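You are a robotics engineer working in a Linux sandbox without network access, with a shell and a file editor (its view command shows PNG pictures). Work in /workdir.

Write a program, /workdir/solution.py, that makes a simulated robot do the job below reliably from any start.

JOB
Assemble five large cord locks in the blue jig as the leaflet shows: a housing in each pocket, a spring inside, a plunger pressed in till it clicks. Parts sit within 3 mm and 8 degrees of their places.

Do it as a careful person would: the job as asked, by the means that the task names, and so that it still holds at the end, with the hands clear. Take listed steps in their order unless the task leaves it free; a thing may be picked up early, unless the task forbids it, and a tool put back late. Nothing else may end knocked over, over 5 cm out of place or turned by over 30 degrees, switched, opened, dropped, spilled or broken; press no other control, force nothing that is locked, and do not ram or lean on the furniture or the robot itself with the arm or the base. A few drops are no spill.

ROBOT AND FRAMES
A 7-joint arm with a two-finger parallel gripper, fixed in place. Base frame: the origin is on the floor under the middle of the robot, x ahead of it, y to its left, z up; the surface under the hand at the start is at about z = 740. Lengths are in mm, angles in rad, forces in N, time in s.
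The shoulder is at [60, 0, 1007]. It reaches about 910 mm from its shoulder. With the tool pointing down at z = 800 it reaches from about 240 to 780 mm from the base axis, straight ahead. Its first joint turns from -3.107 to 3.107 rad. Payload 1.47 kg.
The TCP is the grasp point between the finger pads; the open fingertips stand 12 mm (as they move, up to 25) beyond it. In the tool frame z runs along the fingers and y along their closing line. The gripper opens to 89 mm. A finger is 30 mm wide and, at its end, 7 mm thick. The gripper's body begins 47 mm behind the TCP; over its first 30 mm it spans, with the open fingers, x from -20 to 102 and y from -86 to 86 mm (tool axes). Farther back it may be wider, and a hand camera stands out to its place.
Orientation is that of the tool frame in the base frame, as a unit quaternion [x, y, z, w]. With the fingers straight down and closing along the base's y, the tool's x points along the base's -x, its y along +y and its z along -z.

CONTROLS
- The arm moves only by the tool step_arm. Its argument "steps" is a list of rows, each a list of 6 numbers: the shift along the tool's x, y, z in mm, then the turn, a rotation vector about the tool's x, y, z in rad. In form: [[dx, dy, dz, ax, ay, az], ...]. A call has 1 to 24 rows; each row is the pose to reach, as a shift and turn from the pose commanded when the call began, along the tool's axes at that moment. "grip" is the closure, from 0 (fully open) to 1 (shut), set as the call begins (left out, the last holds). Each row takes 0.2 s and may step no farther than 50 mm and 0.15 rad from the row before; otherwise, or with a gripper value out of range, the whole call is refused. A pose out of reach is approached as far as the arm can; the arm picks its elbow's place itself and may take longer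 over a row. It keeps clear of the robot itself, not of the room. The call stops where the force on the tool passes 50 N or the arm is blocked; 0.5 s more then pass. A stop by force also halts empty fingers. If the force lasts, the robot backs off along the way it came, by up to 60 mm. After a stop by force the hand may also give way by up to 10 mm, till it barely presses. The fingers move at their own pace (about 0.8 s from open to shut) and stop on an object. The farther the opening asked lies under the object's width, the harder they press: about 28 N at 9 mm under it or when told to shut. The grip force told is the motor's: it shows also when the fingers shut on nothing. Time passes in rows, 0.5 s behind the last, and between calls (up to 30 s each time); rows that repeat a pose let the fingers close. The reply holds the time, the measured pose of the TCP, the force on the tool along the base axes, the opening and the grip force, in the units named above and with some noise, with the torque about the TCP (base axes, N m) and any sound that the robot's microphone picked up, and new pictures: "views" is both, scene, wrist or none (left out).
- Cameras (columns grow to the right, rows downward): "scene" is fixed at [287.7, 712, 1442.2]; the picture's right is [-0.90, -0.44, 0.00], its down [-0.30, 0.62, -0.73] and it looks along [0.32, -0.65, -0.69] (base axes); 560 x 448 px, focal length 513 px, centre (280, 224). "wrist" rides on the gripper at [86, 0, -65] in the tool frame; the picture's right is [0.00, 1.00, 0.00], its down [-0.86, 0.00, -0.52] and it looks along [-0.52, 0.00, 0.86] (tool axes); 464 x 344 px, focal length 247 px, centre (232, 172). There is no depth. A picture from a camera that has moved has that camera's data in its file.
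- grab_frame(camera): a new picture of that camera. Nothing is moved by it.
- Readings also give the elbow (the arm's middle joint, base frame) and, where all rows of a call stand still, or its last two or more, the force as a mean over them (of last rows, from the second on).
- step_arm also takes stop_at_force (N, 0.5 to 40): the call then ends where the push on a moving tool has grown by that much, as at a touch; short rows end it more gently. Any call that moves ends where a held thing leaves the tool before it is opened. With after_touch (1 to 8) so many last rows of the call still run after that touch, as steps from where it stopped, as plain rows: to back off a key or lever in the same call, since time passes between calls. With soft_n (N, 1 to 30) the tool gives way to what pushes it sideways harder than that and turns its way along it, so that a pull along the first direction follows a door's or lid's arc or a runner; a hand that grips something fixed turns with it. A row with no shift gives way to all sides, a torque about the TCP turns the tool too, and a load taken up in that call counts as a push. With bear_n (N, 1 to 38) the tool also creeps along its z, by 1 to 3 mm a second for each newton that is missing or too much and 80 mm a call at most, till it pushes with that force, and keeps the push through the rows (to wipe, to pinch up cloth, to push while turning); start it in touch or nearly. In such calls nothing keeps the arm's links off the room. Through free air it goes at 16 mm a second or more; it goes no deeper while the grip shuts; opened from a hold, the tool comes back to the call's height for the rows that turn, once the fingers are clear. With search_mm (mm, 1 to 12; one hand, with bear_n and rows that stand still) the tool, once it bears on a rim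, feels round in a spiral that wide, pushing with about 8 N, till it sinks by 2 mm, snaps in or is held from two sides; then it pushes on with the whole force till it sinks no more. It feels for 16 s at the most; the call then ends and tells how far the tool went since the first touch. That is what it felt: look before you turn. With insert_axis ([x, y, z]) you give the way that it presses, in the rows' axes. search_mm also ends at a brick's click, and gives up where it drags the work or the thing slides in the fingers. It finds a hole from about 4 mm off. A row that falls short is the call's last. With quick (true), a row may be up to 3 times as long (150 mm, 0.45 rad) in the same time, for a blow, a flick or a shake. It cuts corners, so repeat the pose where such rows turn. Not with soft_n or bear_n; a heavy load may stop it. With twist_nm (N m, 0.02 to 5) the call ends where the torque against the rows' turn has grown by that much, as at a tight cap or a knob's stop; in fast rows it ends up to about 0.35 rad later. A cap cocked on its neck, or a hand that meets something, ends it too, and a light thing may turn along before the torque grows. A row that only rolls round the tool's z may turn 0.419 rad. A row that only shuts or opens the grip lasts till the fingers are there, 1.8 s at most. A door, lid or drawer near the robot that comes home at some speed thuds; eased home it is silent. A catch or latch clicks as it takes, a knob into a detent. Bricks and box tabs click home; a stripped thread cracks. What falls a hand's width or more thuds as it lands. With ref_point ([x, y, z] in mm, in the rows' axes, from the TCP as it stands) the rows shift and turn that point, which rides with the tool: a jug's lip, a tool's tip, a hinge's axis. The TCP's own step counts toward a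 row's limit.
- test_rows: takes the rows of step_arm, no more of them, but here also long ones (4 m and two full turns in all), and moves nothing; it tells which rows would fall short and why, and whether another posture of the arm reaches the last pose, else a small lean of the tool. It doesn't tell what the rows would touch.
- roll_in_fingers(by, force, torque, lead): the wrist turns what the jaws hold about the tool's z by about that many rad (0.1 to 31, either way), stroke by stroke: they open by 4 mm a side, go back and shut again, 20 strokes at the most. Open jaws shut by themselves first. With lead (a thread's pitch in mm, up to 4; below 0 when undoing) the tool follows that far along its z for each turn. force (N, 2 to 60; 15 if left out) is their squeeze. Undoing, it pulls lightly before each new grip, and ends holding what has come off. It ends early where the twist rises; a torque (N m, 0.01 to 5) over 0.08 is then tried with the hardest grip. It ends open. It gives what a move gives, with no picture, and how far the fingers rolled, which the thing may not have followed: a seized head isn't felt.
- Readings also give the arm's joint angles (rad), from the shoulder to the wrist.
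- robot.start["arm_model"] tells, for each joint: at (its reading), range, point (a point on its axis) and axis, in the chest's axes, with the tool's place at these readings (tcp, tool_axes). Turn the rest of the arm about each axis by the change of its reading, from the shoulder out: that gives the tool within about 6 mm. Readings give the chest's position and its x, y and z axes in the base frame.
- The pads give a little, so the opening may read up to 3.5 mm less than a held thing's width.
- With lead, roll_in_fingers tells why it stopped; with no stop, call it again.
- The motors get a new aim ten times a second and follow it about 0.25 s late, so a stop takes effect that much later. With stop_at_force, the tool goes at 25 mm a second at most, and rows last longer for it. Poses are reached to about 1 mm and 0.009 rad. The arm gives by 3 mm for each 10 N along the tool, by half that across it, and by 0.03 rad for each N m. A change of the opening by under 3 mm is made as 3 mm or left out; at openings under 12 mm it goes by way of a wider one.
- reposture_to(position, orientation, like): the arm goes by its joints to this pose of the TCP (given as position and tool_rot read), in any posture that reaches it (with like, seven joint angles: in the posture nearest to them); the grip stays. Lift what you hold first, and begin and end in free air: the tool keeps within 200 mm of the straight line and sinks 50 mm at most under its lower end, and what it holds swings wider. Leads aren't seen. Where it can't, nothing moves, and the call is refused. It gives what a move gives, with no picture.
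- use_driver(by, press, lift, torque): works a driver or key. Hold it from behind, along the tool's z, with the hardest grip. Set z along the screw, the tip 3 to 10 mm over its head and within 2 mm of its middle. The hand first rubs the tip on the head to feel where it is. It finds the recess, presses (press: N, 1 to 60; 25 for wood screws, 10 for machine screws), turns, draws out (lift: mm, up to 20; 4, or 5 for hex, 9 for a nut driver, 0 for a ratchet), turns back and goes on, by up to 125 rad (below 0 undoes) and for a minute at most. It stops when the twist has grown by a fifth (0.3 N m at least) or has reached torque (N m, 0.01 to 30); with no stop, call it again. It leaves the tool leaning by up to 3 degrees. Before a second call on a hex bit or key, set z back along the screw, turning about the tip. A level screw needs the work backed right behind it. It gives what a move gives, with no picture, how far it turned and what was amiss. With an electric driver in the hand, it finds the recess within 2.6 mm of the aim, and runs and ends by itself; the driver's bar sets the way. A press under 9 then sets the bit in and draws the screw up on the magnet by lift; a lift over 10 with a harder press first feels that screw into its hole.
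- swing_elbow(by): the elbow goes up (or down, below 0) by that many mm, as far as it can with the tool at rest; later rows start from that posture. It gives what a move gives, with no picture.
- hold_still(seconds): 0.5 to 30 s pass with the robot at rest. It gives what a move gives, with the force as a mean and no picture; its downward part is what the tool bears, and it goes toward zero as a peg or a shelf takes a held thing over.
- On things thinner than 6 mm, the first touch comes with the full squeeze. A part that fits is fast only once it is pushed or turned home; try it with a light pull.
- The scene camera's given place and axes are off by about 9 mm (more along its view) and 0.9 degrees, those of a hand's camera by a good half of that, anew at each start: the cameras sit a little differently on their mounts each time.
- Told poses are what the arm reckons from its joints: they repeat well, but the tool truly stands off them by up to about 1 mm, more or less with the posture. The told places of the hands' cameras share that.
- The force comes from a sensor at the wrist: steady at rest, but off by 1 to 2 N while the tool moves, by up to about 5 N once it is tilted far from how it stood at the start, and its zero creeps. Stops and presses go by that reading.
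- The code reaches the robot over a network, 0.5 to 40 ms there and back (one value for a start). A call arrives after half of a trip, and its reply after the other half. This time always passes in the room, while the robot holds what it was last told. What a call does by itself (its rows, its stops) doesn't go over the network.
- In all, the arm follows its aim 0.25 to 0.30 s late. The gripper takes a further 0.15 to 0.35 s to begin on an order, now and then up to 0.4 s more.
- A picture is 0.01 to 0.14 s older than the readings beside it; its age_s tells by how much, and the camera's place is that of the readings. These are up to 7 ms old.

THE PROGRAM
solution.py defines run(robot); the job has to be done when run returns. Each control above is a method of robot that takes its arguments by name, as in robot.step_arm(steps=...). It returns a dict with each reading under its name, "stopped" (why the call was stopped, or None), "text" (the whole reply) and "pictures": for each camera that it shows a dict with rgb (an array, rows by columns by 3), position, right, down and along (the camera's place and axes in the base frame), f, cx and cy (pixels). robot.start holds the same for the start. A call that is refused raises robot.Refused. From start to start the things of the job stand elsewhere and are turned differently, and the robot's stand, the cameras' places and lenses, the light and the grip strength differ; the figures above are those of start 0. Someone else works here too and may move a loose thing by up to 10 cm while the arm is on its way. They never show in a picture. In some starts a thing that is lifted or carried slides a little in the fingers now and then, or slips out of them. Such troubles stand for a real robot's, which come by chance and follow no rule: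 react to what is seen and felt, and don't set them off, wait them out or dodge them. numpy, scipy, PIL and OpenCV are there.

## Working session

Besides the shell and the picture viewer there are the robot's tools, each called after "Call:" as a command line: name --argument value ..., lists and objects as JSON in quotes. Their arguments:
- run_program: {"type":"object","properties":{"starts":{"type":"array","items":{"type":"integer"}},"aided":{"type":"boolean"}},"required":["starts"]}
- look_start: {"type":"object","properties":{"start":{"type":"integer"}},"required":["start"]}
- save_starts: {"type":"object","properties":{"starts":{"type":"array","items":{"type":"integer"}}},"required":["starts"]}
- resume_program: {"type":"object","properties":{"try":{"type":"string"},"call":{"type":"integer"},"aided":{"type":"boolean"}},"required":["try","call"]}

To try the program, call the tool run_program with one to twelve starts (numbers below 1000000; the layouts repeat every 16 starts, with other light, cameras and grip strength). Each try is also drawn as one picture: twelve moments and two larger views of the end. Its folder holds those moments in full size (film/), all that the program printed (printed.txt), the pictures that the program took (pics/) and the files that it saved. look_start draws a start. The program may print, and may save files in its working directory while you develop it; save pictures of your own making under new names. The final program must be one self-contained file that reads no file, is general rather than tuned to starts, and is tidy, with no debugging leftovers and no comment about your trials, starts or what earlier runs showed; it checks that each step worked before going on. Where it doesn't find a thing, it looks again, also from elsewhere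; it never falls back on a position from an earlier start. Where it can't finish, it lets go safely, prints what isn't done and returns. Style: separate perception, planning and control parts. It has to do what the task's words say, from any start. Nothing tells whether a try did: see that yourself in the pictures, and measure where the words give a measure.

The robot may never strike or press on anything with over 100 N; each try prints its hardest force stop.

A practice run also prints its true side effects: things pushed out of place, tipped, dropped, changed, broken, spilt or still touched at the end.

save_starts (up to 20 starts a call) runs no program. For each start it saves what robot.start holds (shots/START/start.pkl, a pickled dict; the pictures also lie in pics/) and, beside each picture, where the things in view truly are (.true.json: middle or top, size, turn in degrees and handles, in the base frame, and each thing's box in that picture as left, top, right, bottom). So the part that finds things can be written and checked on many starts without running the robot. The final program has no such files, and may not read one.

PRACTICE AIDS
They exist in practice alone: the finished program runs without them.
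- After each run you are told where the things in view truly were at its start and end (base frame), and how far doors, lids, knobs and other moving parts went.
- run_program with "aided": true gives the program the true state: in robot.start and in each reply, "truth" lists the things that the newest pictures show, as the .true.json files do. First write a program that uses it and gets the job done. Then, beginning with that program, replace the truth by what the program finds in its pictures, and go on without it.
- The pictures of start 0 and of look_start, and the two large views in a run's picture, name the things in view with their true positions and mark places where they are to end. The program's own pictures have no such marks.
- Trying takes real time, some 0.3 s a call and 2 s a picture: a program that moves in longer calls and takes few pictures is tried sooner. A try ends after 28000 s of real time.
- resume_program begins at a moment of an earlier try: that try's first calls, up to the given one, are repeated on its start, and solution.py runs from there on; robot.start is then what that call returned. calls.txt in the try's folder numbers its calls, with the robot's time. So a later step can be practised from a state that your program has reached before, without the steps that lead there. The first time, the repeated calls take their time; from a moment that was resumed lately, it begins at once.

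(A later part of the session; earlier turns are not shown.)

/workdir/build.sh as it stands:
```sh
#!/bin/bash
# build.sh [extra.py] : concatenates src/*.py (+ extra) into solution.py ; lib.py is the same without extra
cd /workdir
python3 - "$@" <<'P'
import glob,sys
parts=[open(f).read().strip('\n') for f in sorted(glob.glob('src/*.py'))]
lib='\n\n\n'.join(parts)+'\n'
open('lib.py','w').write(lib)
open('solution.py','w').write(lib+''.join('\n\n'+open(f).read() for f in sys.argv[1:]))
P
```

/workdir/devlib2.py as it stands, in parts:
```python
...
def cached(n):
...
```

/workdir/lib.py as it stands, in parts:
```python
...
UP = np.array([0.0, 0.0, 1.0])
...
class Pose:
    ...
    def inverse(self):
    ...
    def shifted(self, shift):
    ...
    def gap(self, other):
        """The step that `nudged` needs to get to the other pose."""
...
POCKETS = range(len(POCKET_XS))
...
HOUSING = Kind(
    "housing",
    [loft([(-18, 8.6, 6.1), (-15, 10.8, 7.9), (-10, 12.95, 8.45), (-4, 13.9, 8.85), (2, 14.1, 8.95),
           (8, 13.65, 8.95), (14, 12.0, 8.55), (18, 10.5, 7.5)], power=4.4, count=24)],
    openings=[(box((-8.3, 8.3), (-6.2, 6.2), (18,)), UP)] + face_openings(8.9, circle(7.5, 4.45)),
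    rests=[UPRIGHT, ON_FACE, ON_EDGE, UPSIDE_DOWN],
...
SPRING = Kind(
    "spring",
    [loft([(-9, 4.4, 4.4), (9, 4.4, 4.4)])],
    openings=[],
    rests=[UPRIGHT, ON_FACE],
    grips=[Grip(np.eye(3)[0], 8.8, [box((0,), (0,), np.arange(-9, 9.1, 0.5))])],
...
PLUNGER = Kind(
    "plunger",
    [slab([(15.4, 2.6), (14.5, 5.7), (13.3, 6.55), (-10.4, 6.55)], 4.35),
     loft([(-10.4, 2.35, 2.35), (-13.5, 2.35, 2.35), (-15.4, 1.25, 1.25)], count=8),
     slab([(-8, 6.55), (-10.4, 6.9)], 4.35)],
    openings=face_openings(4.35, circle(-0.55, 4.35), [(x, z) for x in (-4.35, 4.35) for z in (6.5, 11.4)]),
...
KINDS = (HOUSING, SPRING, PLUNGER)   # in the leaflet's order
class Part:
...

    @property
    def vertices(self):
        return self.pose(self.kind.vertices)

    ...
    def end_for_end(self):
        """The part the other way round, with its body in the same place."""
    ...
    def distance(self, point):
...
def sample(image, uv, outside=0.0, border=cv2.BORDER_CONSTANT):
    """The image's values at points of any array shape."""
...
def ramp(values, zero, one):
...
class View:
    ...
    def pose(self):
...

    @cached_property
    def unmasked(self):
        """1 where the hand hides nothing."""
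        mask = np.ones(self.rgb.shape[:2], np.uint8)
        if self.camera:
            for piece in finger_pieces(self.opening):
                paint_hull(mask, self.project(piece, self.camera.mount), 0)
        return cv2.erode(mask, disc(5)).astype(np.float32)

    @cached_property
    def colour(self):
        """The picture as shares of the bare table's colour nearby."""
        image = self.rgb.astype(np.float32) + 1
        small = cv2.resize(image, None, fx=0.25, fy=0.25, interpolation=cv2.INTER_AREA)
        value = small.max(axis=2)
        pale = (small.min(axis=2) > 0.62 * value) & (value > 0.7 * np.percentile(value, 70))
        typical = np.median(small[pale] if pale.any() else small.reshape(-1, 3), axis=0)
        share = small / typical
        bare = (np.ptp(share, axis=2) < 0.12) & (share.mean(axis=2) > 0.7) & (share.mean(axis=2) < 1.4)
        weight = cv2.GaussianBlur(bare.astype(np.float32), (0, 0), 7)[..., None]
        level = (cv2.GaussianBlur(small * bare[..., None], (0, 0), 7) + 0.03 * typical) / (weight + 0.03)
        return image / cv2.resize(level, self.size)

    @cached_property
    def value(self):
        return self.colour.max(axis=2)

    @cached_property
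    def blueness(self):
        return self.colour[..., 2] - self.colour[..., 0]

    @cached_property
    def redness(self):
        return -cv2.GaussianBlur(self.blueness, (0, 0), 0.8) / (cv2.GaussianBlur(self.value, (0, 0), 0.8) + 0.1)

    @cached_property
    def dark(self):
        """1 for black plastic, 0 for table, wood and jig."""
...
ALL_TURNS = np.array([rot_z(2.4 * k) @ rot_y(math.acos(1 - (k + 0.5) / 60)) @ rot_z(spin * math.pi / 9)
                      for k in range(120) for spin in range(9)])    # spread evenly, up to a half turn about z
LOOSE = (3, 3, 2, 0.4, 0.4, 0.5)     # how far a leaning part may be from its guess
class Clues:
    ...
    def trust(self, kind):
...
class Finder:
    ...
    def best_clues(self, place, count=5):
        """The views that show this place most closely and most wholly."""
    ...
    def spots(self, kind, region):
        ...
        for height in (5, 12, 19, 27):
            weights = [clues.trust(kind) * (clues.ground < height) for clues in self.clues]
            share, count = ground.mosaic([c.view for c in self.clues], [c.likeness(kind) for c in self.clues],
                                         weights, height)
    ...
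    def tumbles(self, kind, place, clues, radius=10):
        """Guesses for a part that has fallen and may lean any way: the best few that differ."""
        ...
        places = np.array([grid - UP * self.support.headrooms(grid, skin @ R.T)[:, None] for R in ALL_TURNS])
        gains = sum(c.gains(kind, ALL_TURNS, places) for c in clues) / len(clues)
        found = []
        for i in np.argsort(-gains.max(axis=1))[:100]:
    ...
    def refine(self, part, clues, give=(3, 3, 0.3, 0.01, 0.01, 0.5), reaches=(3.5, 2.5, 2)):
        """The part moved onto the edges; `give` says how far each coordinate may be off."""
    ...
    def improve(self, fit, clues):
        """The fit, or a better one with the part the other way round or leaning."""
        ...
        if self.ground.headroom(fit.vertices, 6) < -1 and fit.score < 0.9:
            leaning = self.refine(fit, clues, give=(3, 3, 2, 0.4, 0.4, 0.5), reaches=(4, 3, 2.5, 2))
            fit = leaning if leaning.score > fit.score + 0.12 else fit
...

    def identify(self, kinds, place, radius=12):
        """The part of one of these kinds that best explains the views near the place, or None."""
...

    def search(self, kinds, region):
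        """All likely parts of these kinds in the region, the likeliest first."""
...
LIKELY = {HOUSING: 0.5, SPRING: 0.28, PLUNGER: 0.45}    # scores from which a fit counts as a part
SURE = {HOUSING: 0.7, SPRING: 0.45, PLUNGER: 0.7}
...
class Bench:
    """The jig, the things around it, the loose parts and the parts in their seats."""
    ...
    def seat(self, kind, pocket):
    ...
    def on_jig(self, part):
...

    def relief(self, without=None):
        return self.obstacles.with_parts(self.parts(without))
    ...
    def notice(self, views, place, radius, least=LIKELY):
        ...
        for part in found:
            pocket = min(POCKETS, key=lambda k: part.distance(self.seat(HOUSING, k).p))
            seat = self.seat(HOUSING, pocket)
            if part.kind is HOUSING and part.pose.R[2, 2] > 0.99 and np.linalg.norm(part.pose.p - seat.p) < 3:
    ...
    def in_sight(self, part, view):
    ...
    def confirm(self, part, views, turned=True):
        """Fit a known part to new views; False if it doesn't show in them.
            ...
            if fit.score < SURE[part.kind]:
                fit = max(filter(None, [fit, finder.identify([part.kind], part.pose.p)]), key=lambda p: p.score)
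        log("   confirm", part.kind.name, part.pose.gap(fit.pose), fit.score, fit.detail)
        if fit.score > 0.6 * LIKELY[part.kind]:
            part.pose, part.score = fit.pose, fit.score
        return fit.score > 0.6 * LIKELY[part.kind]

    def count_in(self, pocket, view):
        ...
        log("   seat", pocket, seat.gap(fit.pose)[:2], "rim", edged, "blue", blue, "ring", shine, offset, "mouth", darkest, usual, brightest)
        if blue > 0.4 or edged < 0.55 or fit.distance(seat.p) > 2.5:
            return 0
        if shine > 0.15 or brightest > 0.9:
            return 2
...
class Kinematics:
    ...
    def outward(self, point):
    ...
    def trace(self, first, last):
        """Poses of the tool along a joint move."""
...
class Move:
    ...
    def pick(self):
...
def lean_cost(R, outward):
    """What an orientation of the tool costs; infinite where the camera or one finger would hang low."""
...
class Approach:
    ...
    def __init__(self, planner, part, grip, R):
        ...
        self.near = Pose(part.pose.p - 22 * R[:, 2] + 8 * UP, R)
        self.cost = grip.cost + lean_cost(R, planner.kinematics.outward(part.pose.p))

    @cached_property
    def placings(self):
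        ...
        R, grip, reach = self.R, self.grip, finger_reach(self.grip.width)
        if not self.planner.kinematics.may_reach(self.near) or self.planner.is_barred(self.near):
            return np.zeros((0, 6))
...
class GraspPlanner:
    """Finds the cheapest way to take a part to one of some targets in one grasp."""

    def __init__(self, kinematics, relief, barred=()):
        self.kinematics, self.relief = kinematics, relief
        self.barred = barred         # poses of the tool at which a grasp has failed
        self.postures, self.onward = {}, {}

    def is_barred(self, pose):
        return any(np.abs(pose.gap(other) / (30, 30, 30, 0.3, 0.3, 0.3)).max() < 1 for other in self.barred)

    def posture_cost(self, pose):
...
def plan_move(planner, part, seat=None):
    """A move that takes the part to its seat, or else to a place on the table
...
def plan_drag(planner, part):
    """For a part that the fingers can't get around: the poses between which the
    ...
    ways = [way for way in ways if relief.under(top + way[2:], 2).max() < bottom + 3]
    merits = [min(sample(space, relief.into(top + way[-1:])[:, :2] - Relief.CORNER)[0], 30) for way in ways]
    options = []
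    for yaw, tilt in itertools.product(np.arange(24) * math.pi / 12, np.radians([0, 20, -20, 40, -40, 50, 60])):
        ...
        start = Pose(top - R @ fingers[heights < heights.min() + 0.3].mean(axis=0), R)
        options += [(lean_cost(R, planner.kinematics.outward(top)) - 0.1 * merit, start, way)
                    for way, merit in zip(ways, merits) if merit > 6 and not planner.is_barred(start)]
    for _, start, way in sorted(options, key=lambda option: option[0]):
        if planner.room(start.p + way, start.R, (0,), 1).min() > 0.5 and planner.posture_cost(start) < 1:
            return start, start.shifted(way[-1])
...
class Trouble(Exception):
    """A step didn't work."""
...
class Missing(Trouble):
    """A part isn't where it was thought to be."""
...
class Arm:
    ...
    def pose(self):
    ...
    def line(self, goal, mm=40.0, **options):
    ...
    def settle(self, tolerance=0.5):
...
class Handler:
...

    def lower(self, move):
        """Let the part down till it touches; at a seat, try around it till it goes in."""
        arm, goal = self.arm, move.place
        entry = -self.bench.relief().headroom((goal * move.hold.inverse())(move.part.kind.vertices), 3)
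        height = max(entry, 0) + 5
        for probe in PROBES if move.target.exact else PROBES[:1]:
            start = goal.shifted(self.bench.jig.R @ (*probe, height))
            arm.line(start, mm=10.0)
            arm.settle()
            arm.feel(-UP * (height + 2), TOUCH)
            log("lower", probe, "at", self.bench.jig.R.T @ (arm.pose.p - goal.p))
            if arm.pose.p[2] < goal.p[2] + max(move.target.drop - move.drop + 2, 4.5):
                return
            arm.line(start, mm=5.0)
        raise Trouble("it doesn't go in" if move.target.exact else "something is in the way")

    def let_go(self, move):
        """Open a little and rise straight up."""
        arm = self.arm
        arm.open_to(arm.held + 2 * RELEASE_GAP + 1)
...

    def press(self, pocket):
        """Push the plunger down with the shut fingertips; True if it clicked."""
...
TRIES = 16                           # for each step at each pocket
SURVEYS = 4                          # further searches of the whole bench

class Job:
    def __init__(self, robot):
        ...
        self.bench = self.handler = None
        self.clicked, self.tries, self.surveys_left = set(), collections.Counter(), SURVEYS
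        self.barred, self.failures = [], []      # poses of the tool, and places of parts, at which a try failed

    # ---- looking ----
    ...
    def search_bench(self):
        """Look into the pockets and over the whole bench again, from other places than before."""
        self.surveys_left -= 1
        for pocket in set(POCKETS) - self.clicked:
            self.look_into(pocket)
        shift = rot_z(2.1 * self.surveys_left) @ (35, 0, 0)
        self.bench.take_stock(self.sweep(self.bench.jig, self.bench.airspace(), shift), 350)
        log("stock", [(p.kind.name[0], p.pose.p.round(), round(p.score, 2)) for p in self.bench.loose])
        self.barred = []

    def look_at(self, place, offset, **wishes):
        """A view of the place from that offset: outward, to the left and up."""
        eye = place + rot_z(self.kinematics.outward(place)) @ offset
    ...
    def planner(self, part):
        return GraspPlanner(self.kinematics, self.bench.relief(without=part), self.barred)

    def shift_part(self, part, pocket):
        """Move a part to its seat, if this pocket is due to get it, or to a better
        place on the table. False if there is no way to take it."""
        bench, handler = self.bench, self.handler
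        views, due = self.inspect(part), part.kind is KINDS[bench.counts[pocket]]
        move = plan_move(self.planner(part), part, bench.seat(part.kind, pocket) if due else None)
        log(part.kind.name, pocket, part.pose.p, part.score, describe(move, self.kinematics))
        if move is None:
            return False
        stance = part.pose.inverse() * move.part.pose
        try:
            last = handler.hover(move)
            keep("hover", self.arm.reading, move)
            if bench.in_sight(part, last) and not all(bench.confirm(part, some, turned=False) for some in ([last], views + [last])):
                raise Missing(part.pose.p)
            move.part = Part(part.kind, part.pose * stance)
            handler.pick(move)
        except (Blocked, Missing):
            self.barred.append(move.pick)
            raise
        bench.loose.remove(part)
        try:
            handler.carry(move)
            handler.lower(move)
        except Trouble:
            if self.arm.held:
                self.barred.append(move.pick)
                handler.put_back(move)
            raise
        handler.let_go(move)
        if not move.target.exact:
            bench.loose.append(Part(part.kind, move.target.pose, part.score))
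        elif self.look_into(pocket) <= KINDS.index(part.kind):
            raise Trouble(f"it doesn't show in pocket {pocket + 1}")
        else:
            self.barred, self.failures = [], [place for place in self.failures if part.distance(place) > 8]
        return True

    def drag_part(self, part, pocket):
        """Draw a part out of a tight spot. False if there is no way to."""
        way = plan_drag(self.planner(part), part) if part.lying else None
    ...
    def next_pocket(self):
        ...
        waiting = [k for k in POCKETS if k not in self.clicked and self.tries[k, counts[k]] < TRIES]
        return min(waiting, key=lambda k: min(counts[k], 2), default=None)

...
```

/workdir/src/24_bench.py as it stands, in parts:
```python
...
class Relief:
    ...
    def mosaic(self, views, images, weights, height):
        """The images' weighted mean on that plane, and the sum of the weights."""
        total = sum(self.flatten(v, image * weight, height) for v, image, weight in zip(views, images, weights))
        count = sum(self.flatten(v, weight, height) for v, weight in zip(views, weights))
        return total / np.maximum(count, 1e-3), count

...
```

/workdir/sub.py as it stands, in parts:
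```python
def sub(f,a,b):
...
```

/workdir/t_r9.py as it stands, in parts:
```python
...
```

```bash
cd /workdir && python3 - <<'P'
from sub import *
# --- tumble search
subdef('26','    def identify(self','    def search(self','''    def fit_fallen(self, kinds, place, clues):
        """The best fit of a part that may lean any way."""
        guesses = [guess for kind in kinds for guess in self.tumbles(kind, place, clues[:4])]
        least = 0.7 * max(max(guess.score for guess in guesses), 0)
        starts = [start for guess in guesses if guess.score > least for start in (guess, guess.end_for_end())]
        fits = [self.refine(start, clues, LOOSE, (5, 4, 3)) for start in starts]
        return [self.refine(fit, clues, LOOSE, (3, 2)) for fit in sorted(fits, key=lambda fit: -fit.score)[:3]]

    def identify(self, kinds, place, radius=12):
        """The part of one of these kinds that best explains the views near the place, or None."""
        clues = self.best_clues(place)
        guesses = self.guesses(kinds, place, clues[:4], radius) if clues else []
        fits = [self.refine(guess, clues) for guess in guesses[:4] if guess.score > max(0, 0.7 * guesses[0].score)]
        if not fits:
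            return None
        fit = self.improve(max(fits, key=lambda part: part.score), clues)
        propped = self.support.under(fit.vertices, 6).max() > self.ground.frame.p[2] + 5
        if fit.kind is not SPRING and propped and fit.score < 0.7:
            fallen = [other for other in self.fit_fallen(kinds, fit.pose.p, clues) if other.score > max(fit.score + 0.12, 0.6)]
            fit = max(fallen + [fit], key=lambda part: part.score)
        return fit

''')
sub('26','"""The best fit of a part that may lean any way."""','"""The best fits of a part that may lean any way."""')
sub('26','give=(3, 3, 2, 0.4, 0.4, 0.5), reaches=(4, 3, 2.5, 2))','LOOSE, (4, 3, 2.5, 2))')
sub('28','''                fit = max(filter(None, [fit, finder.identify([part.kind], part.pose.p)]), key=lambda p: p.score)''',
'''                alike = [kind for kind in KINDS[min(self.counts):] if (kind is SPRING) == (part.kind is SPRING)]
                fit = max(filter(None, [fit, finder.identify(alike or [part.kind], part.pose.p)]), key=lambda p: p.score)''')
sub('28','''        if fit.score > 0.6 * LIKELY[part.kind]:
            part.pose, part.score = fit.pose, fit.score
        return fit.score > 0.6 * LIKELY[part.kind]''','''        shown = fit.score > 0.6 * LIKELY[fit.kind]
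        if shown:
            part.kind, part.pose, part.score = fit.kind, fit.pose, fit.score
        return shown''')
# --- strays at pockets
sub('28','''    def relief(self, without=None):''','''    def obstructed(self, pocket):
        """True if a loose part lies in or over the pocket."""
        return any(self.on_jig(part) and part.distance(self.seat(HOUSING, pocket).p) < 23 for part in self.loose)

    def nearest_pocket(self, part):
        return min(POCKETS, key=lambda pocket: part.distance(self.seat(HOUSING, pocket).p))

    def relief(self, without=None):''')
sub('28','''            pocket = min(POCKETS, key=lambda k: part.distance(self.seat(HOUSING, k).p))
''','''            pocket = self.nearest_pocket(part)
''')
sub('28','''        if blue > 0.4 or edged < 0.55 or fit.distance(seat.p) > 2.5:
            return 0
''','''        if blue > 0.4 or edged < 0.55 or fit.distance(seat.p) > 2.5:
            return self.counts[pocket] if blue <= 0.4 and self.obstructed(pocket) else 0
''')
# --- failed grasps cost, rather than bar
sub('32','''        self.cost = grip.cost + lean_cost(R, planner.kinematics.outward(part.pose.p))
''','''        self.cost = grip.cost + lean_cost(R, planner.kinematics.outward(part.pose.p)) + planner.setback(self.near)
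''')
sub('32',''' or self.planner.is_barred(self.near):''',':')
sub('32','''    def __init__(self, kinematics, relief, barred=()):''','''    def __init__(self, kinematics, relief, failed=()):''')
sub('32','''        self.barred = barred         # poses''','''        self.failed = failed         # poses''')
sub('32','''    def is_barred(self, pose):
        return any(np.abs(pose.gap(other) / (30, 30, 30, 0.3, 0.3, 0.3)).max() < 1 for other in self.barred)
''','''    def setback(self, pose):
        """What it costs to try again where a try has failed."""
        return 1.5 * sum(np.linalg.norm(pose.p - other.p) < 35 and np.trace(pose.R.T @ other.R) > 2.87 for other in self.failed)
''')
sub('32','''    merits = [min(sample(space, relief.into(top + way[-1:])[:, :2] - Relief.CORNER)[0], 30) for way in ways]
''','''    spaces = [np.minimum(sample(space, relief.into(top + way)[:, :2] - Relief.CORNER), 30) for way in ways]
''')
sub('32','''        options += [(lean_cost(R, planner.kinematics.outward(top)) - 0.1 * merit, start, way)
                    for way, merit in zip(ways, merits) if merit > 6 and not planner.is_barred(start)]
    for _, start, way in sorted(options, key=lambda option: option[0]):
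        if planner.room''','''        cost = lean_cost(R, planner.kinematics.outward(top)) + planner.setback(start)
        options += [(cost - 0.1 * along[-1], start, way) for way, along in zip(ways, spaces)
                    if along[-1] > along[0] + 4 and cost < math.inf]
    for _, start, way in sorted(options, key=lambda option: option[0]):
        if planner.room''')
# --- guarded descent
subdef('50','    def lower(self','    def let_go','''    def lower(self, move):
        """Let the part down till it touches; at a seat, try around it till it goes in."""
        arm, goal = self.arm, move.place
        entry = max(0.0, -self.bench.relief().headroom((goal * move.hold.inverse())(move.part.kind.vertices), 3))
        for probe in PROBES if move.target.exact else PROBES[:1]:
            start = goal.shifted(self.bench.jig.R @ (*probe, entry + 5))
            if not arm.feel(start.p - arm.aim.p, TOUCH, mm=2.5):
                arm.settle()
                arm.feel(-UP * (entry + 7), TOUCH)
            height = arm.pose.p[2] - goal.p[2]
            log("lower", probe, "at", self.bench.jig.R.T @ (arm.pose.p - goal.p), entry)
            if height < max(move.target.drop - move.drop + 2, 4.5):
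                return
            arm.line(arm.aim.shifted(UP * max(entry + 5 - height, 3)), mm=5.0)
            if height > entry + 3.5:
                break
        raise Trouble("it doesn't go in" if move.target.exact else "something is in the way")

''')
# --- job
sub('60','''SURVEYS = 4                          # further searches of the whole bench''','''SURVEYS = 4                          # searches of the whole bench, for each step''')
sub('60','''        self.clicked, self.tries, self.surveys_left = set(), collections.Counter(), SURVEYS
        self.barred, self.failures = [], []      # poses of the tool, and places of parts, at which a try failed
''','''        self.clicked, self.tries = set(), collections.Counter()
        self.surveys = 0             # searches of the whole bench since a part was last seated
        self.failed_poses = []       # of the tool
        self.failed_tries = []       # the action, and where the part lay
''')
sub('60','''        self.surveys_left -= 1
''','''        self.surveys += 1
''')
sub('60','2.1 * self.surveys_left','2.1 * self.surveys')
sub('60','''        self.barred = []

    def look_at''','''
    def look_at''')
sub('60','without=part), self.barred)','without=part), self.failed_poses)')
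subdef('60','    def shift_part(self','    def press(self','''    def shift_part(self, part, pocket):
        """Move a part to its seat, if this pocket is due to get it, or to a better
        place on the table. False if there is no way to take it."""
        bench, handler = self.bench, self.handler
        views = self.inspect(part)
        due = part.kind is KINDS[bench.counts[pocket]]
        move = plan_move(self.planner(part), part, bench.seat(part.kind, pocket) if due else None)
        log(part.kind.name, pocket, part.pose.p, part.score, describe(move, self.kinematics))
        if move is None:
            return False
        stance = part.pose.inverse() * move.part.pose
        try:
            last = handler.hover(move)
            keep("hover", self.arm.reading, move)
            if bench.in_sight(part, last) and not all(bench.confirm(part, some, turned=False) for some in ([last], views + [last])):
                raise Missing(part.pose.p)
            move.part = Part(part.kind, part.pose * stance)
            handler.pick(move)
        except (Blocked, Missing):
            self.failed_poses.append(move.pick)
            raise
        bench.loose.remove(part)
        try:
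            handler.carry(move)
            handler.lower(move)
        except Trouble:
            if self.arm.held:
                self.failed_poses.append(move.pick)
                handler.put_back(move)
            raise
        handler.let_go(move)
        if not move.target.exact:
            bench.loose.append(Part(part.kind, move.target.pose, part.score))
        elif self.look_into(pocket) <= KINDS.index(part.kind):
            raise Trouble(f"it doesn't show in pocket {pocket + 1}")
        else:
            self.surveys = 0
        if bench.on_jig(part):
            self.look_into(bench.nearest_pocket(part))
        return True

    def drag_part(self, part, pocket):
        """Draw a part out of a tight spot. False if there is no way to."""
        way = plan_drag(self.planner(part), part)
        log("drag", part.kind.name, part.pose.p, way and (way[1].p - way[0].p, way[0].R[:, 2]))
        if way is None:
            return False
        self.failed_tries.append((self.drag_part, part.pose.p))
        self.failed_poses.append(way[0])
        self.handler.drag(*way)
        self.arm.open_to(30)
        self.search_near(part.pose.p, 70)
        return True

    def options(self, kind, pocket):
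        """What may be done toward seating a part of this kind, as (rank, action, part): clear the jig,
        bring a part, make room around one or draw it out. Doubts and failures set an option back."""
        own = [part for part in self.bench.loose if part.kind is kind]
        for part in self.bench.loose:
            doubt = 20 * max(0.0, SURE[part.kind] - part.score)
            if self.bench.on_jig(part):
                ranks = (0, self.shift_part), (doubt + 3, self.drag_part)
            elif part in own:
                ranks = (doubt + 2 + 4 * self.bench.obstructed(pocket), self.shift_part), (doubt + 6, self.drag_part)
            else:
                ranks = [(doubt + 5, self.shift_part)] if any(part.distance(other.pose.p) < 55 for other in own) else []
            for rank, action in ranks:
                failures = sum(failed == action and part.distance(place) < 8 for failed, place in self.failed_tries)
                yield rank + 2.5 * failures + part.distance(self.arm.pose.p) / 1000, action, part

    def fill(self, kind, pocket):
        """One move toward getting a part of this kind into its seat, or else a search for one."""
        for rank, action, part in sorted(self.options(kind, pocket), key=lambda option: option[0]):
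            if rank > 7.5 + 2 * self.surveys and self.surveys < SURVEYS:
                break
            try:
                if action(part, pocket):
                    return
            except Trouble:
                self.failed_tries.append((action, part.pose.p))
                raise
        if self.surveys < SURVEYS:
            self.search_bench()

''')
sub('60','key=lambda k: min(counts[k], 2), default=None)','key=lambda k: (min(counts[k], 2), self.bench.obstructed(k)), default=None)')
P
./build.sh x_log.py; cat t_find.py
```

```text
from devlib2 import *
import sys
def restname(p):
    z=p.pose.R[2]
    if abs(z[2])>0.7: return 'upright' if z[2]>0 or p.kind is SPRING else 'upside down'
    return 'on its face' if abs(z[1])>abs(z[0]) or p.kind is SPRING else 'on its edge'
def diff(p,t):
    q=true_part(t); ang=0
    if t.get('tilt',0)>60: ang=wrap(heading(p.pose.R[:,2])-heading(q.pose.R[:,2]),math.pi if p.kind is SPRING else 2*math.pi)
    elif p.kind is not SPRING: ang=wrap(heading(p.pose.R[:,0])-heading(q.pose.R[:,0]),math.pi)
    return p.pose.p-q.pose.p,math.degrees(ang),restname(p)==restname(q)
if __name__=='__main__':
  for n in map(int,sys.argv[1:]):
    D,V,cam,k,jig=cached(n); g=jig_relief(jig); S=V['survey']+V['jig'][:7]; inv=jig.inverse()
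    t0=time.time(); bars=add_bars(g,S); F=Finder(S,g)
    region=np.zeros(Relief.SHAPE,np.float32); region[20:545,135:825]=1
    P=F.search([HOUSING,SPRING,PLUNGER],region); T=list(D['things']); good={k.name:[] for k in TKINDS.values()}; false=[]
    for p in P:
        m=[t for t in T if TKINDS[t['name']] is p.kind and np.linalg.norm(p.pose.p-t['centre'])<6]
        if m:
            T.remove(m[0]); d,a,same=diff(p,m[0]); good[p.kind.name].append(round(p.score,2))
            if np.abs(d).max()>1.8 or abs(a)>8 or not same or p.score<(0.3 if p.kind is SPRING else 0.55): print('   off',p.kind.name,restname(p),m[0]['centre'],d,round(a),round(p.score,2),np.array(p.detail))
        else: false.append(f'{p.kind.name[0]}/{restname(p)[-4:]}{inv(p.pose.p).round().astype(int).tolist()} {p.score:.2f}'.replace(', ',','))
    print(n,f'{time.time()-t0:.0f}s',{k[0]:(min(v),max(v)) for k,v in good.items() if v},'MISSED' if T else '',[(t['name'],t['centre']) for t in T],'false:',*false[:4])
```

```bash
cd /workdir && python3 - <<'P'
from sub import *
sub('60','''        if bench.on_jig(part):
            self.look_into(bench.nearest_pocket(part))''','''        if bench.on_jig(part) and bench.nearest_pocket(part) not in self.clicked:
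            self.look_into(bench.nearest_pocket(part))''')
P
./build.sh x_log.py; (timeout 560 python3 t_find.py 0 1 2 3 4 5 6 7 > /tmp/f1 & timeout 560 python3 t_find.py 8 9 10 11 12 13 14 15 > /tmp/f2; wait); cat /tmp/f1 /tmp/f2 | cut -c1-260
```

```text
0 28s {'h': (1.0, 1.05), 's': (0.58, 0.72), 'p': (0.94, 1.04)}  [] false: h/ight[296,50,18] 0.45 h/ight[354,50,18] 0.40 p/ight[-326,164,15] 0.39 s/face[-348,91,4] 0.26
   off plunger on its face [695.0, 184.0, 745.0] [ 0.1  -1.87 -0.16] 0 0.99 [0.98 0.77 0.99 0.08]
   off spring upright [706.0, 309.0, 749.0] [-0.01 -2.17  0.46] 0 0.72 [0.75 0.6  0.96 0.  ]
   off spring upright [784.0, 318.0, 749.0] [-0.15 -2.12  0.44] 0 0.65 [0.69 0.6  0.95 0.  ]
   off spring upright [722.0, 365.0, 749.0] [-0.23 -2.47  0.45] 0 0.53 [0.58 0.6  0.92 0.  ]
   off spring upright [667.0, 255.0, 749.0] [ 0.05 -1.88  0.53] 0 0.4 [0.46 0.6  0.85 0.  ]
1 37s {'h': (0.95, 1.05), 's': (0.4, 0.72), 'p': (0.8, 1.03)}  [] false: h/down[359,49,18] 0.41 h/ight[296,50,18] 0.28 s/ight[327,-30,9] 0.19 p/face[-330,167,4] 0.19
2 45s {'h': (0.83, 1.05), 's': (0.65, 0.73), 'p': (0.83, 1.04)}  [] false: h/ight[354,50,18] 0.36 p/edge[-327,162,7] 0.34 h/down[299,50,18] 0.30 s/ight[-275,183,9] 0.23
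3 42s {'h': (0.86, 1.03), 's': (0.58, 0.65), 'p': (0.99, 1.06)}  [] false: h/ight[296,50,18] 0.46 h/ight[354,50,18] 0.41 p/edge[-326,164,7] 0.35 p/face[-268,216,4] 0.31
4 50s {'h': (0.93, 1.03), 's': (0.51, 0.65), 'p': (0.99, 1.08)}  [] false: h/ight[295,50,18] 0.36 h/ight[355,50,18] 0.36 s/face[-301,195,4] 0.29 p/edge[-327,165,7] 0.28
5 35s {'h': (0.99, 1.02), 's': (0.52, 0.73), 'p': (0.89, 1.08)}  [] false: h/ight[296,50,18] 0.45 h/ight[353,50,18] 0.45 p/edge[-326,163,7] 0.34 s/face[-297,194,4] 0.33
6 31s {'h': (0.91, 1.01), 's': (0.53, 0.74), 'p': (0.93, 1.04)}  [] false: h/ight[355,51,18] 0.47 h/ight[296,51,18] 0.38 s/face[-348,91,4] 0.28 p/edge[-328,154,7] 0.26
7 30s {'h': (0.93, 1.0), 's': (0.46, 0.62), 'p': (1.0, 1.05)}  [] false: h/ight[296,50,18] 0.44 h/face[358,56,9] 0.41 p/edge[-327,158,7] 0.26 p/edge[-271,-65,7] -0.13
   off plunger on its face [538.0, 293.0, 745.0] [-1.75  0.3  -1.97] 0 1.03 [0.97 0.87 0.98 0.07]
   off plunger on its face [693.0, 60.0, 745.0] [-1.78  0.67 -1.95] 0 1.01 [0.98 0.74 0.98 0.03]
   off plunger on its face [742.0, -18.0, 745.0] [-1.2   1.18 -1.89] 0 0.97 [0.93 0.77 0.97 0.  ]
   off plunger on its face [795.0, -44.0, 745.0] [-1.5  1.4 -1.9] 0 0.9 [0.93 0.61 0.97 0.03]
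8 28s {'h': (0.85, 0.99), 's': (0.51, 0.67), 'p': (0.9, 1.06)}  [] false: s/face[-294,191,4] 0.41 h/ight[355,50,18] 0.38 p/edge[-327,162,7] 0.32 p/face[299,50,4] 0.26
   off plunger upside down [643.0, -330.0, 762.0] [ 0.02  1.24 -0.56] -4 0.39 [0.45 0.6  0.92 0.11]
9 36s {'h': (0.99, 1.05), 's': (0.57, 0.75), 'p': (0.39, 1.07)}  [] false: h/ight[296,50,18] 0.47 p/edge[-326,166,7] 0.40 h/ight[354,50,18] 0.40 s/ight[-276,183,9] 0.27
10 46s {'h': (0.78, 0.97), 's': (0.46, 0.61), 'p': (0.97, 1.06)}  [] false: h/ight[296,50,18] 0.48 p/edge[-328,172,7] 0.33 p/face[360,49,4] 0.31 s/face[-281,183,4] 0.25
11 49s {'h': (0.87, 1.04), 's': (0.44, 0.69), 'p': (1.01, 1.06)}  [] false: h/ight[296,50,18] 0.44 h/ight[354,50,18] 0.39 p/edge[-327,163,7] 0.30 s/face[-305,193,4] 0.28
12 33s {'h': (0.9, 1.05), 's': (0.65, 0.81), 'p': (0.98, 1.07)}  [] false: p/face[299,50,4] 0.35 p/edge[-326,165,7] 0.29 h/down[357,53,18] 0.27 s/face[-289,193,4] 0.23
13 36s {'h': (0.95, 1.01), 's': (0.58, 0.78), 'p': (0.98, 1.03)}  [] false: h/ight[354,51,18] 0.46 h/ight[296,50,18] 0.43 p/edge[-328,163,7] 0.32 s/face[-299,195,4] 0.31
14 36s {'h': (0.82, 1.03), 's': (0.66, 0.78), 'p': (0.76, 1.0)}  [] false: h/ight[296,50,18] 0.50 p/edge[-330,170,7] 0.34 p/edge[-268,96,7] 0.19 s/face[-276,211,4] 0.11
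15 33s {'h': (0.93, 1.02), 's': (0.46, 0.66), 'p': (0.93, 1.07)}  [] false: h/ight[296,49,18] 0.47 h/ight[354,49,18] 0.42 s/ight[329,-33,9] 0.38 p/edge[-326,163,7] 0.37
```

```bash
cd /workdir && sed -i 's/^CHAOS=.*/CHAOS=(16,18,20,22); SALT=1/' x_chaos.py && ./build.sh x_log.py x_chaos.py && cp -r src v/src_021
python3 t_r9.py runs/020_start9 97 | tail -2 | cut -c1-200
```

```text
 [-0.03  0.16 -0.99]] 0.6402752654622309
    95 plunger 1 [641.81,-330.48,765.6] 0.64 STAGE sq13.7 gap5.0 t0 y19 -> t37 y0 tip[-0.0,-1.0,-2.0] drop0.0 cost1.16
```

Call:
run_program --starts '[25,41,30,19,21,23,27,29,16,18,20,22]' --aided true

```text
start 25: the program ran to its end; ended at 1153 s after 642 calls; force stops 0; side effects: none; picture: runs/021_start25/film.png
truly, at the start (base frame, mm): large housing middle [507.0, -393.0, 758.0], turned 59.0 degrees; large spring middle [796.0, -434.0, 749.0], turned 17.0 degrees; large housing middle [575.0, -301.0, 758.0], turned 135.0 degrees; large spring middle [611.0, -431.0, 749.0], turned 136.0 degrees; large housing middle [502.0, -319.0, 758.0], turned 43.0 degrees; large spring middle [433.0, -533.0, 749.0], turned 50.0 degrees; large housing middle [503.0, -543.0, 758.0], turned -107.0 degrees; large spring middle [544.0, -574.0, 761.0], turned -6.0 degrees; large housing middle [524.0, -673.0, 758.0], turned -17.0 degrees; large spring middle [583.0, -440.0, 749.0], turned 87.0 degrees; large plunger middle [546.0, -218.0, 745.0], turned 171.0 degrees; large plunger middle [563.0, -647.0, 745.0], turned 22.0 degrees; large plunger middle [643.0, -330.0, 762.0], turned -96.0 degrees; large plunger middle [505.0, -248.0, 745.0], turned -10.0 degrees; large plunger middle [440.0, -612.0, 745.0], turned -58.0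 degrees; spring peg bar middle [616.0, -497.0, 749.0], turned -137.0 degrees
truly, at the end (base frame, mm): large housing middle [580.0, -396.0, 764.0], turned -135.0 degrees; large housing middle [645.0, -331.0, 764.0], turned -135.0 degrees; large housing middle [613.0, -363.0, 764.0], turned 45.0 degrees; large housing middle [548.0, -429.0, 764.0], turned 45.0 degrees; large housing middle [515.0, -461.0, 764.0], turned 45.0 degrees; large plunger middle [613.0, -363.0, 778.0], turned 46.0 degrees; large plunger middle [580.0, -396.0, 778.0], turned 46.0 degrees; large plunger middle [515.0, -461.0, 778.0], turned 45.0 degrees; large plunger middle [645.0, -331.0, 778.0], turned 45.0 degrees; large plunger middle [548.0, -429.0, 778.0], turned 45.0 degrees; spring peg bar middle [616.0, -497.0, 749.0], turned -137.0 degrees; plunger holder middle [654.0, -534.0, 746.0], turned -135.0 degrees; stop collar middle [403.0, -643.0, 750.0], turned -135.0 degrees; press nest middle [304.0, -544.0, 753.0], turned -135.0 degrees; press nest middle [336.0, -612.0, 753.0], turned -135.0 degrees; return spring middle [449.0, -696.0, 762.0], turned -135.0 degrees
Pocket 5, spring: it is gone from its place; looking again.
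5 of 5 cord locks are assembled.
sim 1153s real 2019s cpu 157s

start 41: the simulator could not run this start; take another

start 30: the simulator could not run this start; take another

start 19: the simulator could not run this start; take another

start 21: the program did not end by itself; ended at 56 s after 41 calls; force stops 0; side effects: none; picture: runs/021_start21/film.png
truly, at the start (base frame, mm): large housing middle [459.0, 38.0, 758.0], turned 52.0 degrees; large spring middle [583.0, 100.0, 749.0], turned -28.0 degrees; large housing middle [535.0, 95.0, 758.0], turned 28.0 degrees; large spring middle [475.0, 210.0, 749.0], turned 68.0 degrees; large housing middle [552.0, 170.0, 758.0], turned -87.0 degrees; large spring middle [452.0, 142.0, 749.0], turned 55.0 degrees; large housing middle [638.0, 333.0, 758.0], turned 105.0 degrees; large spring middle [511.0, 214.0, 749.0], turned 40.0 degrees; large housing middle [718.0, 25.0, 758.0], turned 26.0 degrees; large spring middle [472.0, 101.0, 749.0], turned -101.0 degrees; large plunger middle [596.0, -32.0, 745.0], turned 97.0 degrees; large plunger middle [680.0, 107.0, 745.0], turned 158.0 degrees; large plunger middle [574.0, 288.0, 745.0], turned 161.0 degrees; large plunger middle [611.0, -124.0, 745.0], turned -21.0 degrees; large plunger middle [675.0, 286.0, 745.0], turned -126.0 degrees; sample case middle [600.0, 505.0, 759.0], turned -90.0 degrees
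truly, at the end (base frame, mm): large housing middle [459.0, 38.0, 758.0], turned 52.0 degrees; large spring middle [583.0, 100.0, 749.0], turned -28.0 degrees; large housing middle [535.0, 95.0, 758.0], turned 28.0 degrees; large spring middle [475.0, 210.0, 749.0], turned 68.0 degrees; large housing middle [552.0, 170.0, 758.0], turned -87.0 degrees; large spring middle [452.0, 142.0, 749.0], turned 55.0 degrees; large housing middle [638.0, 333.0, 758.0], turned 105.0 degrees; large spring middle [511.0, 214.0, 749.0], turned 40.0 degrees; large housing middle [718.0, 25.0, 758.0], turned 26.0 degrees; large spring middle [472.0, 101.0, 749.0], turned -101.0 degrees; large plunger middle [596.0, -32.0, 745.0], turned 97.0 degrees; large plunger middle [680.0, 107.0, 745.0], turned 158.0 degrees; large plunger middle [574.0, 288.0, 745.0], turned 161.0 degrees; large plunger middle [611.0, -124.0, 745.0], turned -21.0 degrees; large plunger middle [675.0, 286.0, 745.0], turned -126.0 degrees; sample case middle [600.0, 505.0, 759.0], turned -90.0 degrees

start 23: the simulator could not run this start; take another

start 27: the simulator could not run this start; take another

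start 29: the simulator could not run this start; take another

start 16: the simulator could not run this start; take another

start 18: the simulator could not run this start; take another

start 20: the simulator could not run this start; take another

start 22: the simulator could not run this start; take another
```

```bash
cd /workdir; ls runs | grep 021; for d in runs/021_*; do echo "== $d: $(ls $d | tr '\n' ' ')"; tail -3 $d/log.txt 2>/dev/null | cut -c1-200; tail -3 $d/printed.txt 2>/dev/null| cut -c1-300; done; free -m; df -h /workdir /tmp; du -sh runs; ps aux --sort=-rss | head -5 | cut -c1-200
```

```text
021_start16
021_start18
021_start19
021_start20
021_start21
021_start22
021_start23
021_start25
021_start27
021_start29
021_start30
021_start41
== runs/021_start16: log.txt pics printed.txt solution.py 
    29 jig [640.05,180.01,740.67] 0.93 [87.15,0.63,-68.05]
== runs/021_start18: log.txt pics printed.txt solution.py 
    26 jig [590.04,179.59,740.69] 0.96 [87.28,-4.47,-62.2]
== runs/021_start19: log.txt pics printed.txt solution.py 
    26 jig [639.12,79.92,739.74] 0.94 [89.81,-1.18,-68.37]
== runs/021_start20: log.txt pics printed.txt solution.py 
    29 jig [640.19,229.49,740.87] 0.95 [79.23,-6.66,-65.44]
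== runs/021_start21: calls.txt film film.png log.txt pics printed.txt solution.py 
    25 jig [640.33,130.0,740.72] 0.95 [84.45,-1.22,-73.25]
== runs/021_start22: log.txt pics printed.txt solution.py 
    27 jig [590.58,79.02,741.0] 0.95 [84.46,-0.32,-69.06]
== runs/021_start23: log.txt pics printed.txt solution.py 
    24 jig [589.7,130.67,740.65] 0.94 [86.84,6.18,-61.0]
== runs/021_start25: calls.txt film film.png kept.pkl log.txt pics printed.txt solution.py 
  1148    push [-1.27,1.67,20.36] [0.2,-0.3,-1.1] 
  1149    push [-0.67,1.07,20.76] [-0.2,0.5,-2.1] snap
  1153 5 of 5 cord locks are assembled.
Pocket 5, spring: it is gone from its place; looking again.
5 of 5 cord locks are assembled.
sim 1153s real 2019s cpu 157s
== runs/021_start27: log.txt pics printed.txt solution.py 
    28 jig [690.11,79.71,740.46] 0.93 [81.21,2.25,-60.61]
== runs/021_start29: log.txt pics printed.txt solution.py 
    27 jig [590.45,79.85,740.87] 0.92 [87.77,5.36,-65.89]
== runs/021_start30: log.txt pics printed.txt solution.py 
    25 jig [590.4,-169.81,741.67] 0.95 [86.68,2.11,-71.22]
== runs/021_start41: log.txt pics printed.txt solution.py 
    27 jig [580.1,-395.7,740.83] 0.90 [86.8,0.84,-62.19]
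    62 stock ((p 1.09) (h 1.04) (p 1.02) (p 1.02) (h 1.01) (h 1.00) (h 0.98) (h 0.87) (p 0.85) (s 0.70) (s 0.60) (s 0.58) (s 0.57) (s 0.47) (p 0.45))
               total        used        free      shared  buff/cache   available
Mem:            3984         349        3591          13         274        3634
Swap:              0           0           0
Filesystem      Size  Used Avail Use% Mounted on
/dev/vda        252G  7.5G   74G  10% /
/dev/vda        252G  7.5G   74G  10% /
5.9G	runs
USER       PID %CPU %MEM    VSZ   RSS TTY      STAT START   TIME COMMAND
root         1  0.3  0.2  62964 12192 ?        S<Ll Dec24   1:57 /process_api --firecracker-init --addr 0.0.0.0:2024 --max-ws-buffer-size 32768 --block-local-connections --log-vsock-port 5002 --contro
agent    19470  0.0  0.1   7112  4200 ?        R    07:26   0:00 ps aux --sort=-rss
agent    19472  0.0  0.0   7696  3388 ?        S    07:26   0:00 cut -c1-200
```

```bash
cd /workdir && cat > t_mem.py <<'P'
import resource,sys,tracemalloc,time
from devlib2 import *
import lib
rss=lambda:resource.getrusage(resource.RUSAGE_SELF).ru_maxrss/1024
print('import',rss())
D,V,cam,k,jig=cached(int(sys.argv[1])); S=V['survey']+V['jig'][:7]; print('loaded',rss(),len(S))
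tracemalloc.start()
def wrap_(cls,name):
    f=getattr(cls,name)
    def g(*a,**k):
        base=tracemalloc.get_traced_memory()[0]; tracemalloc.reset_peak(); t=time.time(); r=f(*a,**k); now,peak=tracemalloc.get_traced_memory()
        if peak-base>15e6: print(f'  {name}: base {base/1e6:.0f} peak +{(peak-base)/1e6:.0f} kept +{(now-base)/1e6:.0f} {time.time()-t:.1f}s')
        return r
    setattr(cls,name,g)
for c,n in ((Finder,'__init__'),(Finder,'tumbles'),(Finder,'guesses'),(Finder,'spots'),(lib,'other_things'),(lib,'add_bars'),(lib,'leaflet_foot')): wrap_(c,n)
b=Bench(jig,S); print('bench',rss())
part=[p for p in b.loose if p.kind is PLUNGER][1]
wrap_(lib,'plan_move'); lib.plan_move(GraspPlanner(k,b.relief(part)),part,b.seat(PLUNGER,0)); print('plan',rss())
P
python3 t_mem.py 9; dmesg 2>/dev/null | tail -5
```

```text
import 79.8125
loaded 109.8515625 19
  add_bars: base 3 peak +108 kept +85 1.9s
  leaflet_foot: base 88 peak +34 kept +0 0.4s
  __init__: base 93 peak +102 kept +100 1.0s
  spots: base 195 peak +32 kept +0 1.0s
  tumbles: base 215 peak +86 kept +3 2.6s
  tumbles: base 217 peak +54 kept +0 1.4s
  spots: base 218 peak +32 kept +0 1.1s
  other_things: base 144 peak +64 kept +15 2.4s
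bench 446.41796875
  plan_move: base 161 peak +31 kept +14 18.5s
plan 446.41796875
```

```bash
cd /workdir && grep -n "unmasked\|\.open\b\|\.ground\b.*sample\|sample(self.ground\|blueness\|redness\|\.colour\|\.stuff\|\.blue\b" src/*.py | cut -c1-170
```

```text
src/20_views.py:81:    def unmasked(self):
src/20_views.py:105:        return self.colour.max(axis=2)
src/20_views.py:108:    def blueness(self):
src/20_views.py:109:        return self.colour[..., 2] - self.colour[..., 0]
src/20_views.py:112:    def redness(self):
src/20_views.py:113:        return -cv2.GaussianBlur(self.blueness, (0, 0), 0.8) / (cv2.GaussianBlur(self.value, (0, 0), 0.8) + 0.1)
src/20_views.py:118:        return ramp(self.value, 0.8, 0.56) * ramp(self.redness, 0.13, 0.05) * ramp(self.redness, -0.42, -0.26)
src/20_views.py:123:        grey = cv2.GaussianBlur(self.colour.mean(axis=2), (0, 0), 0.5)
src/20_views.py:137:        return self.value + np.abs(self.blueness)
src/20_views.py:142:        colour = cv2.GaussianBlur(self.colour, (0, 0), 1.0)
src/20_views.py:148:        r, g, b = cv2.split(cv2.GaussianBlur(self.colour, (0, 0), 0.7))
src/22_jig.py:12:    count, labels = cv2.connectedComponents(cv2.morphologyEx(view.blue, cv2.MORPH_CLOSE, disc(5)))
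src/22_jig.py:33:    shown = (sample(view.unmasked, uv) > 0.99) & (sample(view.value, uv + 3 * normals) > 0.55)
src/22_jig.py:34:    matches = [EdgeMatch(view, jig.inverse()(points[shown]), uv[shown], normals[shown], -view.blueness, reach, 0.06)]
src/22_jig.py:49:            shown = sample(view.unmasked, uv) > 0.99
src/22_jig.py:73:        count, labels = cv2.connectedComponents(cv2.morphologyEx(view.blue, cv2.MORPH_CLOSE, disc(7)))
src/22_jig.py:101:            view.__dict__.pop("unmasked", None)
src/24_bench.py:100:    wood, count = ground.mosaic(views, [ramp(v.redness, 0.06, 0.14) for v in views],
src/24_bench.py:101:                                [v.unmasked for v in views], BAR_SIZE[2])
src/24_bench.py:124:            shown = sample(view.unmasked, view.project(points)) > 0.99
src/24_bench.py:126:                                     -view.redness, reach, 0.04))
src/24_bench.py:137:    value, count = relief.mosaic(views, [v.colour[..., 2] for v in views], [v.unmasked for v in views], 0)
src/24_bench.py:173:        images.append(view.stuff * (1 - cv2.dilate(known | paper, disc(7))))
src/24_bench.py:176:        share, count = ground.mosaic(views, images, [view.unmasked for view in views], height)
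src/26_parts.py:17:        self.open = view.unmasked * (1 - cv2.dilate(cover(view, known), disc(3)))
src/26_parts.py:20:        for shiny, like, trust in ((False, view.dark, self.open), (True, view.wire, self.open * (1 - tabs))):
src/26_parts.py:41:        return (sample(self.open, uv) > 0.99) & (sample(self.ground, uv) < points[:, 2] - self.table + 2.5)
src/26_parts.py:64:        shown = self.shown(points) & (sample(self.open, self.view.project(points) + 2 * normals) > 0.99)
src/28_world.py:105:        blue = sample(view.blue, view.project(seat(box(range(-10, 11), range(-6, 7), (18,))))).mean()
```

```bash
cd /workdir && python3 - <<'P'
from sub import *
subdef('20','    @cached_property\n    def colour','    @cached_property\n    def lines','''    @cached_property
    def table_colour(self):
        """The bare table's colour all over the picture, at a quarter of its size."""
        small = cv2.resize(self.rgb.astype(np.float32) + 1, None, fx=0.25, fy=0.25, interpolation=cv2.INTER_AREA)
        value = small.max(axis=2)
        pale = (small.min(axis=2) > 0.62 * value) & (value > 0.7 * np.percentile(value, 70))
        typical = np.median(small[pale] if pale.any() else small.reshape(-1, 3), axis=0)
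        share = small / typical
        bare = (np.ptp(share, axis=2) < 0.12) & (share.mean(axis=2) > 0.7) & (share.mean(axis=2) < 1.4)
        weight = cv2.GaussianBlur(bare.astype(np.float32), (0, 0), 7)[..., None]
        return (cv2.GaussianBlur(small * bare[..., None], (0, 0), 7) + 0.03 * typical) / (weight + 0.03)

    @property
    def colour(self):
        """The picture as shares of the table's colour nearby."""
        return (self.rgb.astype(np.float32) + 1) / cv2.resize(self.table_colour, self.size)

    @cached_property
    def value(self):
        return self.colour.max(axis=2)

    @property
    def blueness(self):
        red, _, blue = cv2.split(self.colour)
        return blue - red

    @property
    def redness(self):
        return -cv2.GaussianBlur(self.blueness, (0, 0), 0.8) / (cv2.GaussianBlur(self.value, (0, 0), 0.8) + 0.1)

    @property
    def dark(self):
        """1 for black plastic, 0 for table, wood and jig."""
        redness = self.redness
        return ramp(self.value, 0.8, 0.56) * ramp(redness, 0.13, 0.05) * ramp(redness, -0.42, -0.26)

''')
sub('20','    @cached_property\n    def wire','    @property\n    def wire')
sub('20','    @cached_property\n    def stuff','    @property\n    def stuff')
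sub('24','''[v.colour[..., 2] for v in views]''','''(v.colour[..., 2] for v in views)''')
sub('26','''        gains = sum(c.gains(kind, ALL_TURNS, places) for c in clues) / len(clues)
''','''        batches = np.array_split(np.arange(len(ALL_TURNS)), 8)
        gains = np.vstack([sum(c.gains(kind, ALL_TURNS[k], places[k]) for c in clues) for k in batches]) / len(clues)
''')
sub('26','''            weights = [clues.trust(kind) * (clues.ground < height) for clues in self.clues]
''','''            weights = (clues.trust(kind) * (clues.ground < height) for clues in self.clues)
''')
sub('24','''        total = sum(self.flatten(v, image * weight, height) for v, image, weight in zip(views, images, weights))
        count = sum(self.flatten(v, weight, height) for v, weight in zip(views, weights))
''','''        total, count = np.zeros((2, *self.SHAPE), np.float32)
        for view, image, weight in zip(views, images, weights):
            total += self.flatten(view, image * weight, height)
            count += self.flatten(view, weight, height)
''')
P
./build.sh x_log.py x_chaos.py; python3 t_mem.py 9; grep -v "   push\|   truth\|confirm\|  seat\|grip \|lower (\|press touch" runs/021_start25/log.txt | cut -c1-200 | head -12
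```

```text
import 79.26953125
loaded 109.4765625 19
  add_bars: base 3 peak +49 kept +27 1.9s
  leaflet_foot: base 29 peak +36 kept +0 0.3s
  __init__: base 34 peak +102 kept +100 1.0s
  spots: base 137 peak +22 kept +0 0.8s
  tumbles: base 156 peak +17 kept +3 1.5s
  spots: base 159 peak +22 kept +0 0.9s
  other_things: base 61 peak +54 kept +3 2.5s
bench 291.6015625
  plan_move: base 67 peak +31 kept +14 16.5s
plan 291.6015625
    28 jig [579.67,-395.99,740.48] 0.90 [85.68,1.29,-74.92]
    61 stock ((p 1.07) (h 1.06) (p 1.05) (h 1.02) (p 1.01) (h 0.98) (h 0.94) (h 0.92) (p 0.90) (s 0.67) (s 0.62) (p 0.61) (s 0.61) (s 0.59) (s 0.58))
    98 plunger 1 [642.87,-330.45,761.44] 0.66 STAGE sq13.7 gap5.0 t-0 y23 -> t38 y0 tip[0.0,-1.0,7.0] drop0.0 cost1.24
   138 housing 0 [575.11,-300.69,758.36] 0.87 SEAT sq17.9 gap5.0 t0 y-15 -> t-0 y75 tip[0.0,0.0,-1.0] drop0.0 cost0.05
   182 housing 1 [501.81,-319.32,758.37] 0.93 SEAT sq17.9 gap5.0 t-0 y79 -> t-0 y78 tip[-0.0,-0.0,-1.0] drop0.0 cost0.11
   227 housing 2 [507.34,-392.65,758.46] 0.79 SEAT sq17.9 gap5.0 t0 y-80 -> t0 y82 tip[-0.0,-0.0,-1.0] drop0.0 cost0.12
   278 housing 3 [502.97,-543.29,758.4] 0.72 SEAT sq17.9 gap5.0 t0 y-56 -> t-0 y86 tip[0.0,-0.0,-1.0] drop0.0 cost0.09
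   332 housing 4 [523.85,-673.38,758.42] 0.89 SEAT sq17.9 gap5.0 t40 y39 -> t40 y91 tip[-6.0,0.0,6.0] drop3.3 cost0.83
   387 spring 0 [583.18,-439.99,749.49] 0.43 SEAT sq8.8 gap5.0 t0 y-5 -> t-0 y-15 tip[0.0,-6.0,1.0] drop24.0 cost0.18
   450 spring 1 [610.67,-431.01,749.48] 0.54 SEAT sq8.8 gap5.0 t0 y8 -> t0 y-12 tip[0.0,0.0,1.0] drop24.0 cost0.10
   503 spring 2 [432.17,-532.77,749.49] 0.50 SEAT sq8.8 gap5.0 t-0 y10 -> t-0 y-8 tip[0.0,-0.0,1.0] drop24.0 cost0.10
   546 spring 3 [544.19,-573.13,761.45] 0.46 SEAT sq8.8 gap5.0 t20 y5 -> t20 y-4 tip[0.0,-12.0,6.0] drop23.9 cost0.40
```

```bash
cd /workdir && sed -i 's/^CHAOS=.*/CHAOS=(32,34,36,38); SALT=1/' x_chaos.py && ./build.sh x_log.py x_chaos.py && rm -rf v/src_021 && cp -r src v/src_022
(for i in $(seq 1 400); do free -m | awk '/Mem/{print $3}'; sleep 3; done > /tmp/mem.txt &)
```

```text
(no output)
```

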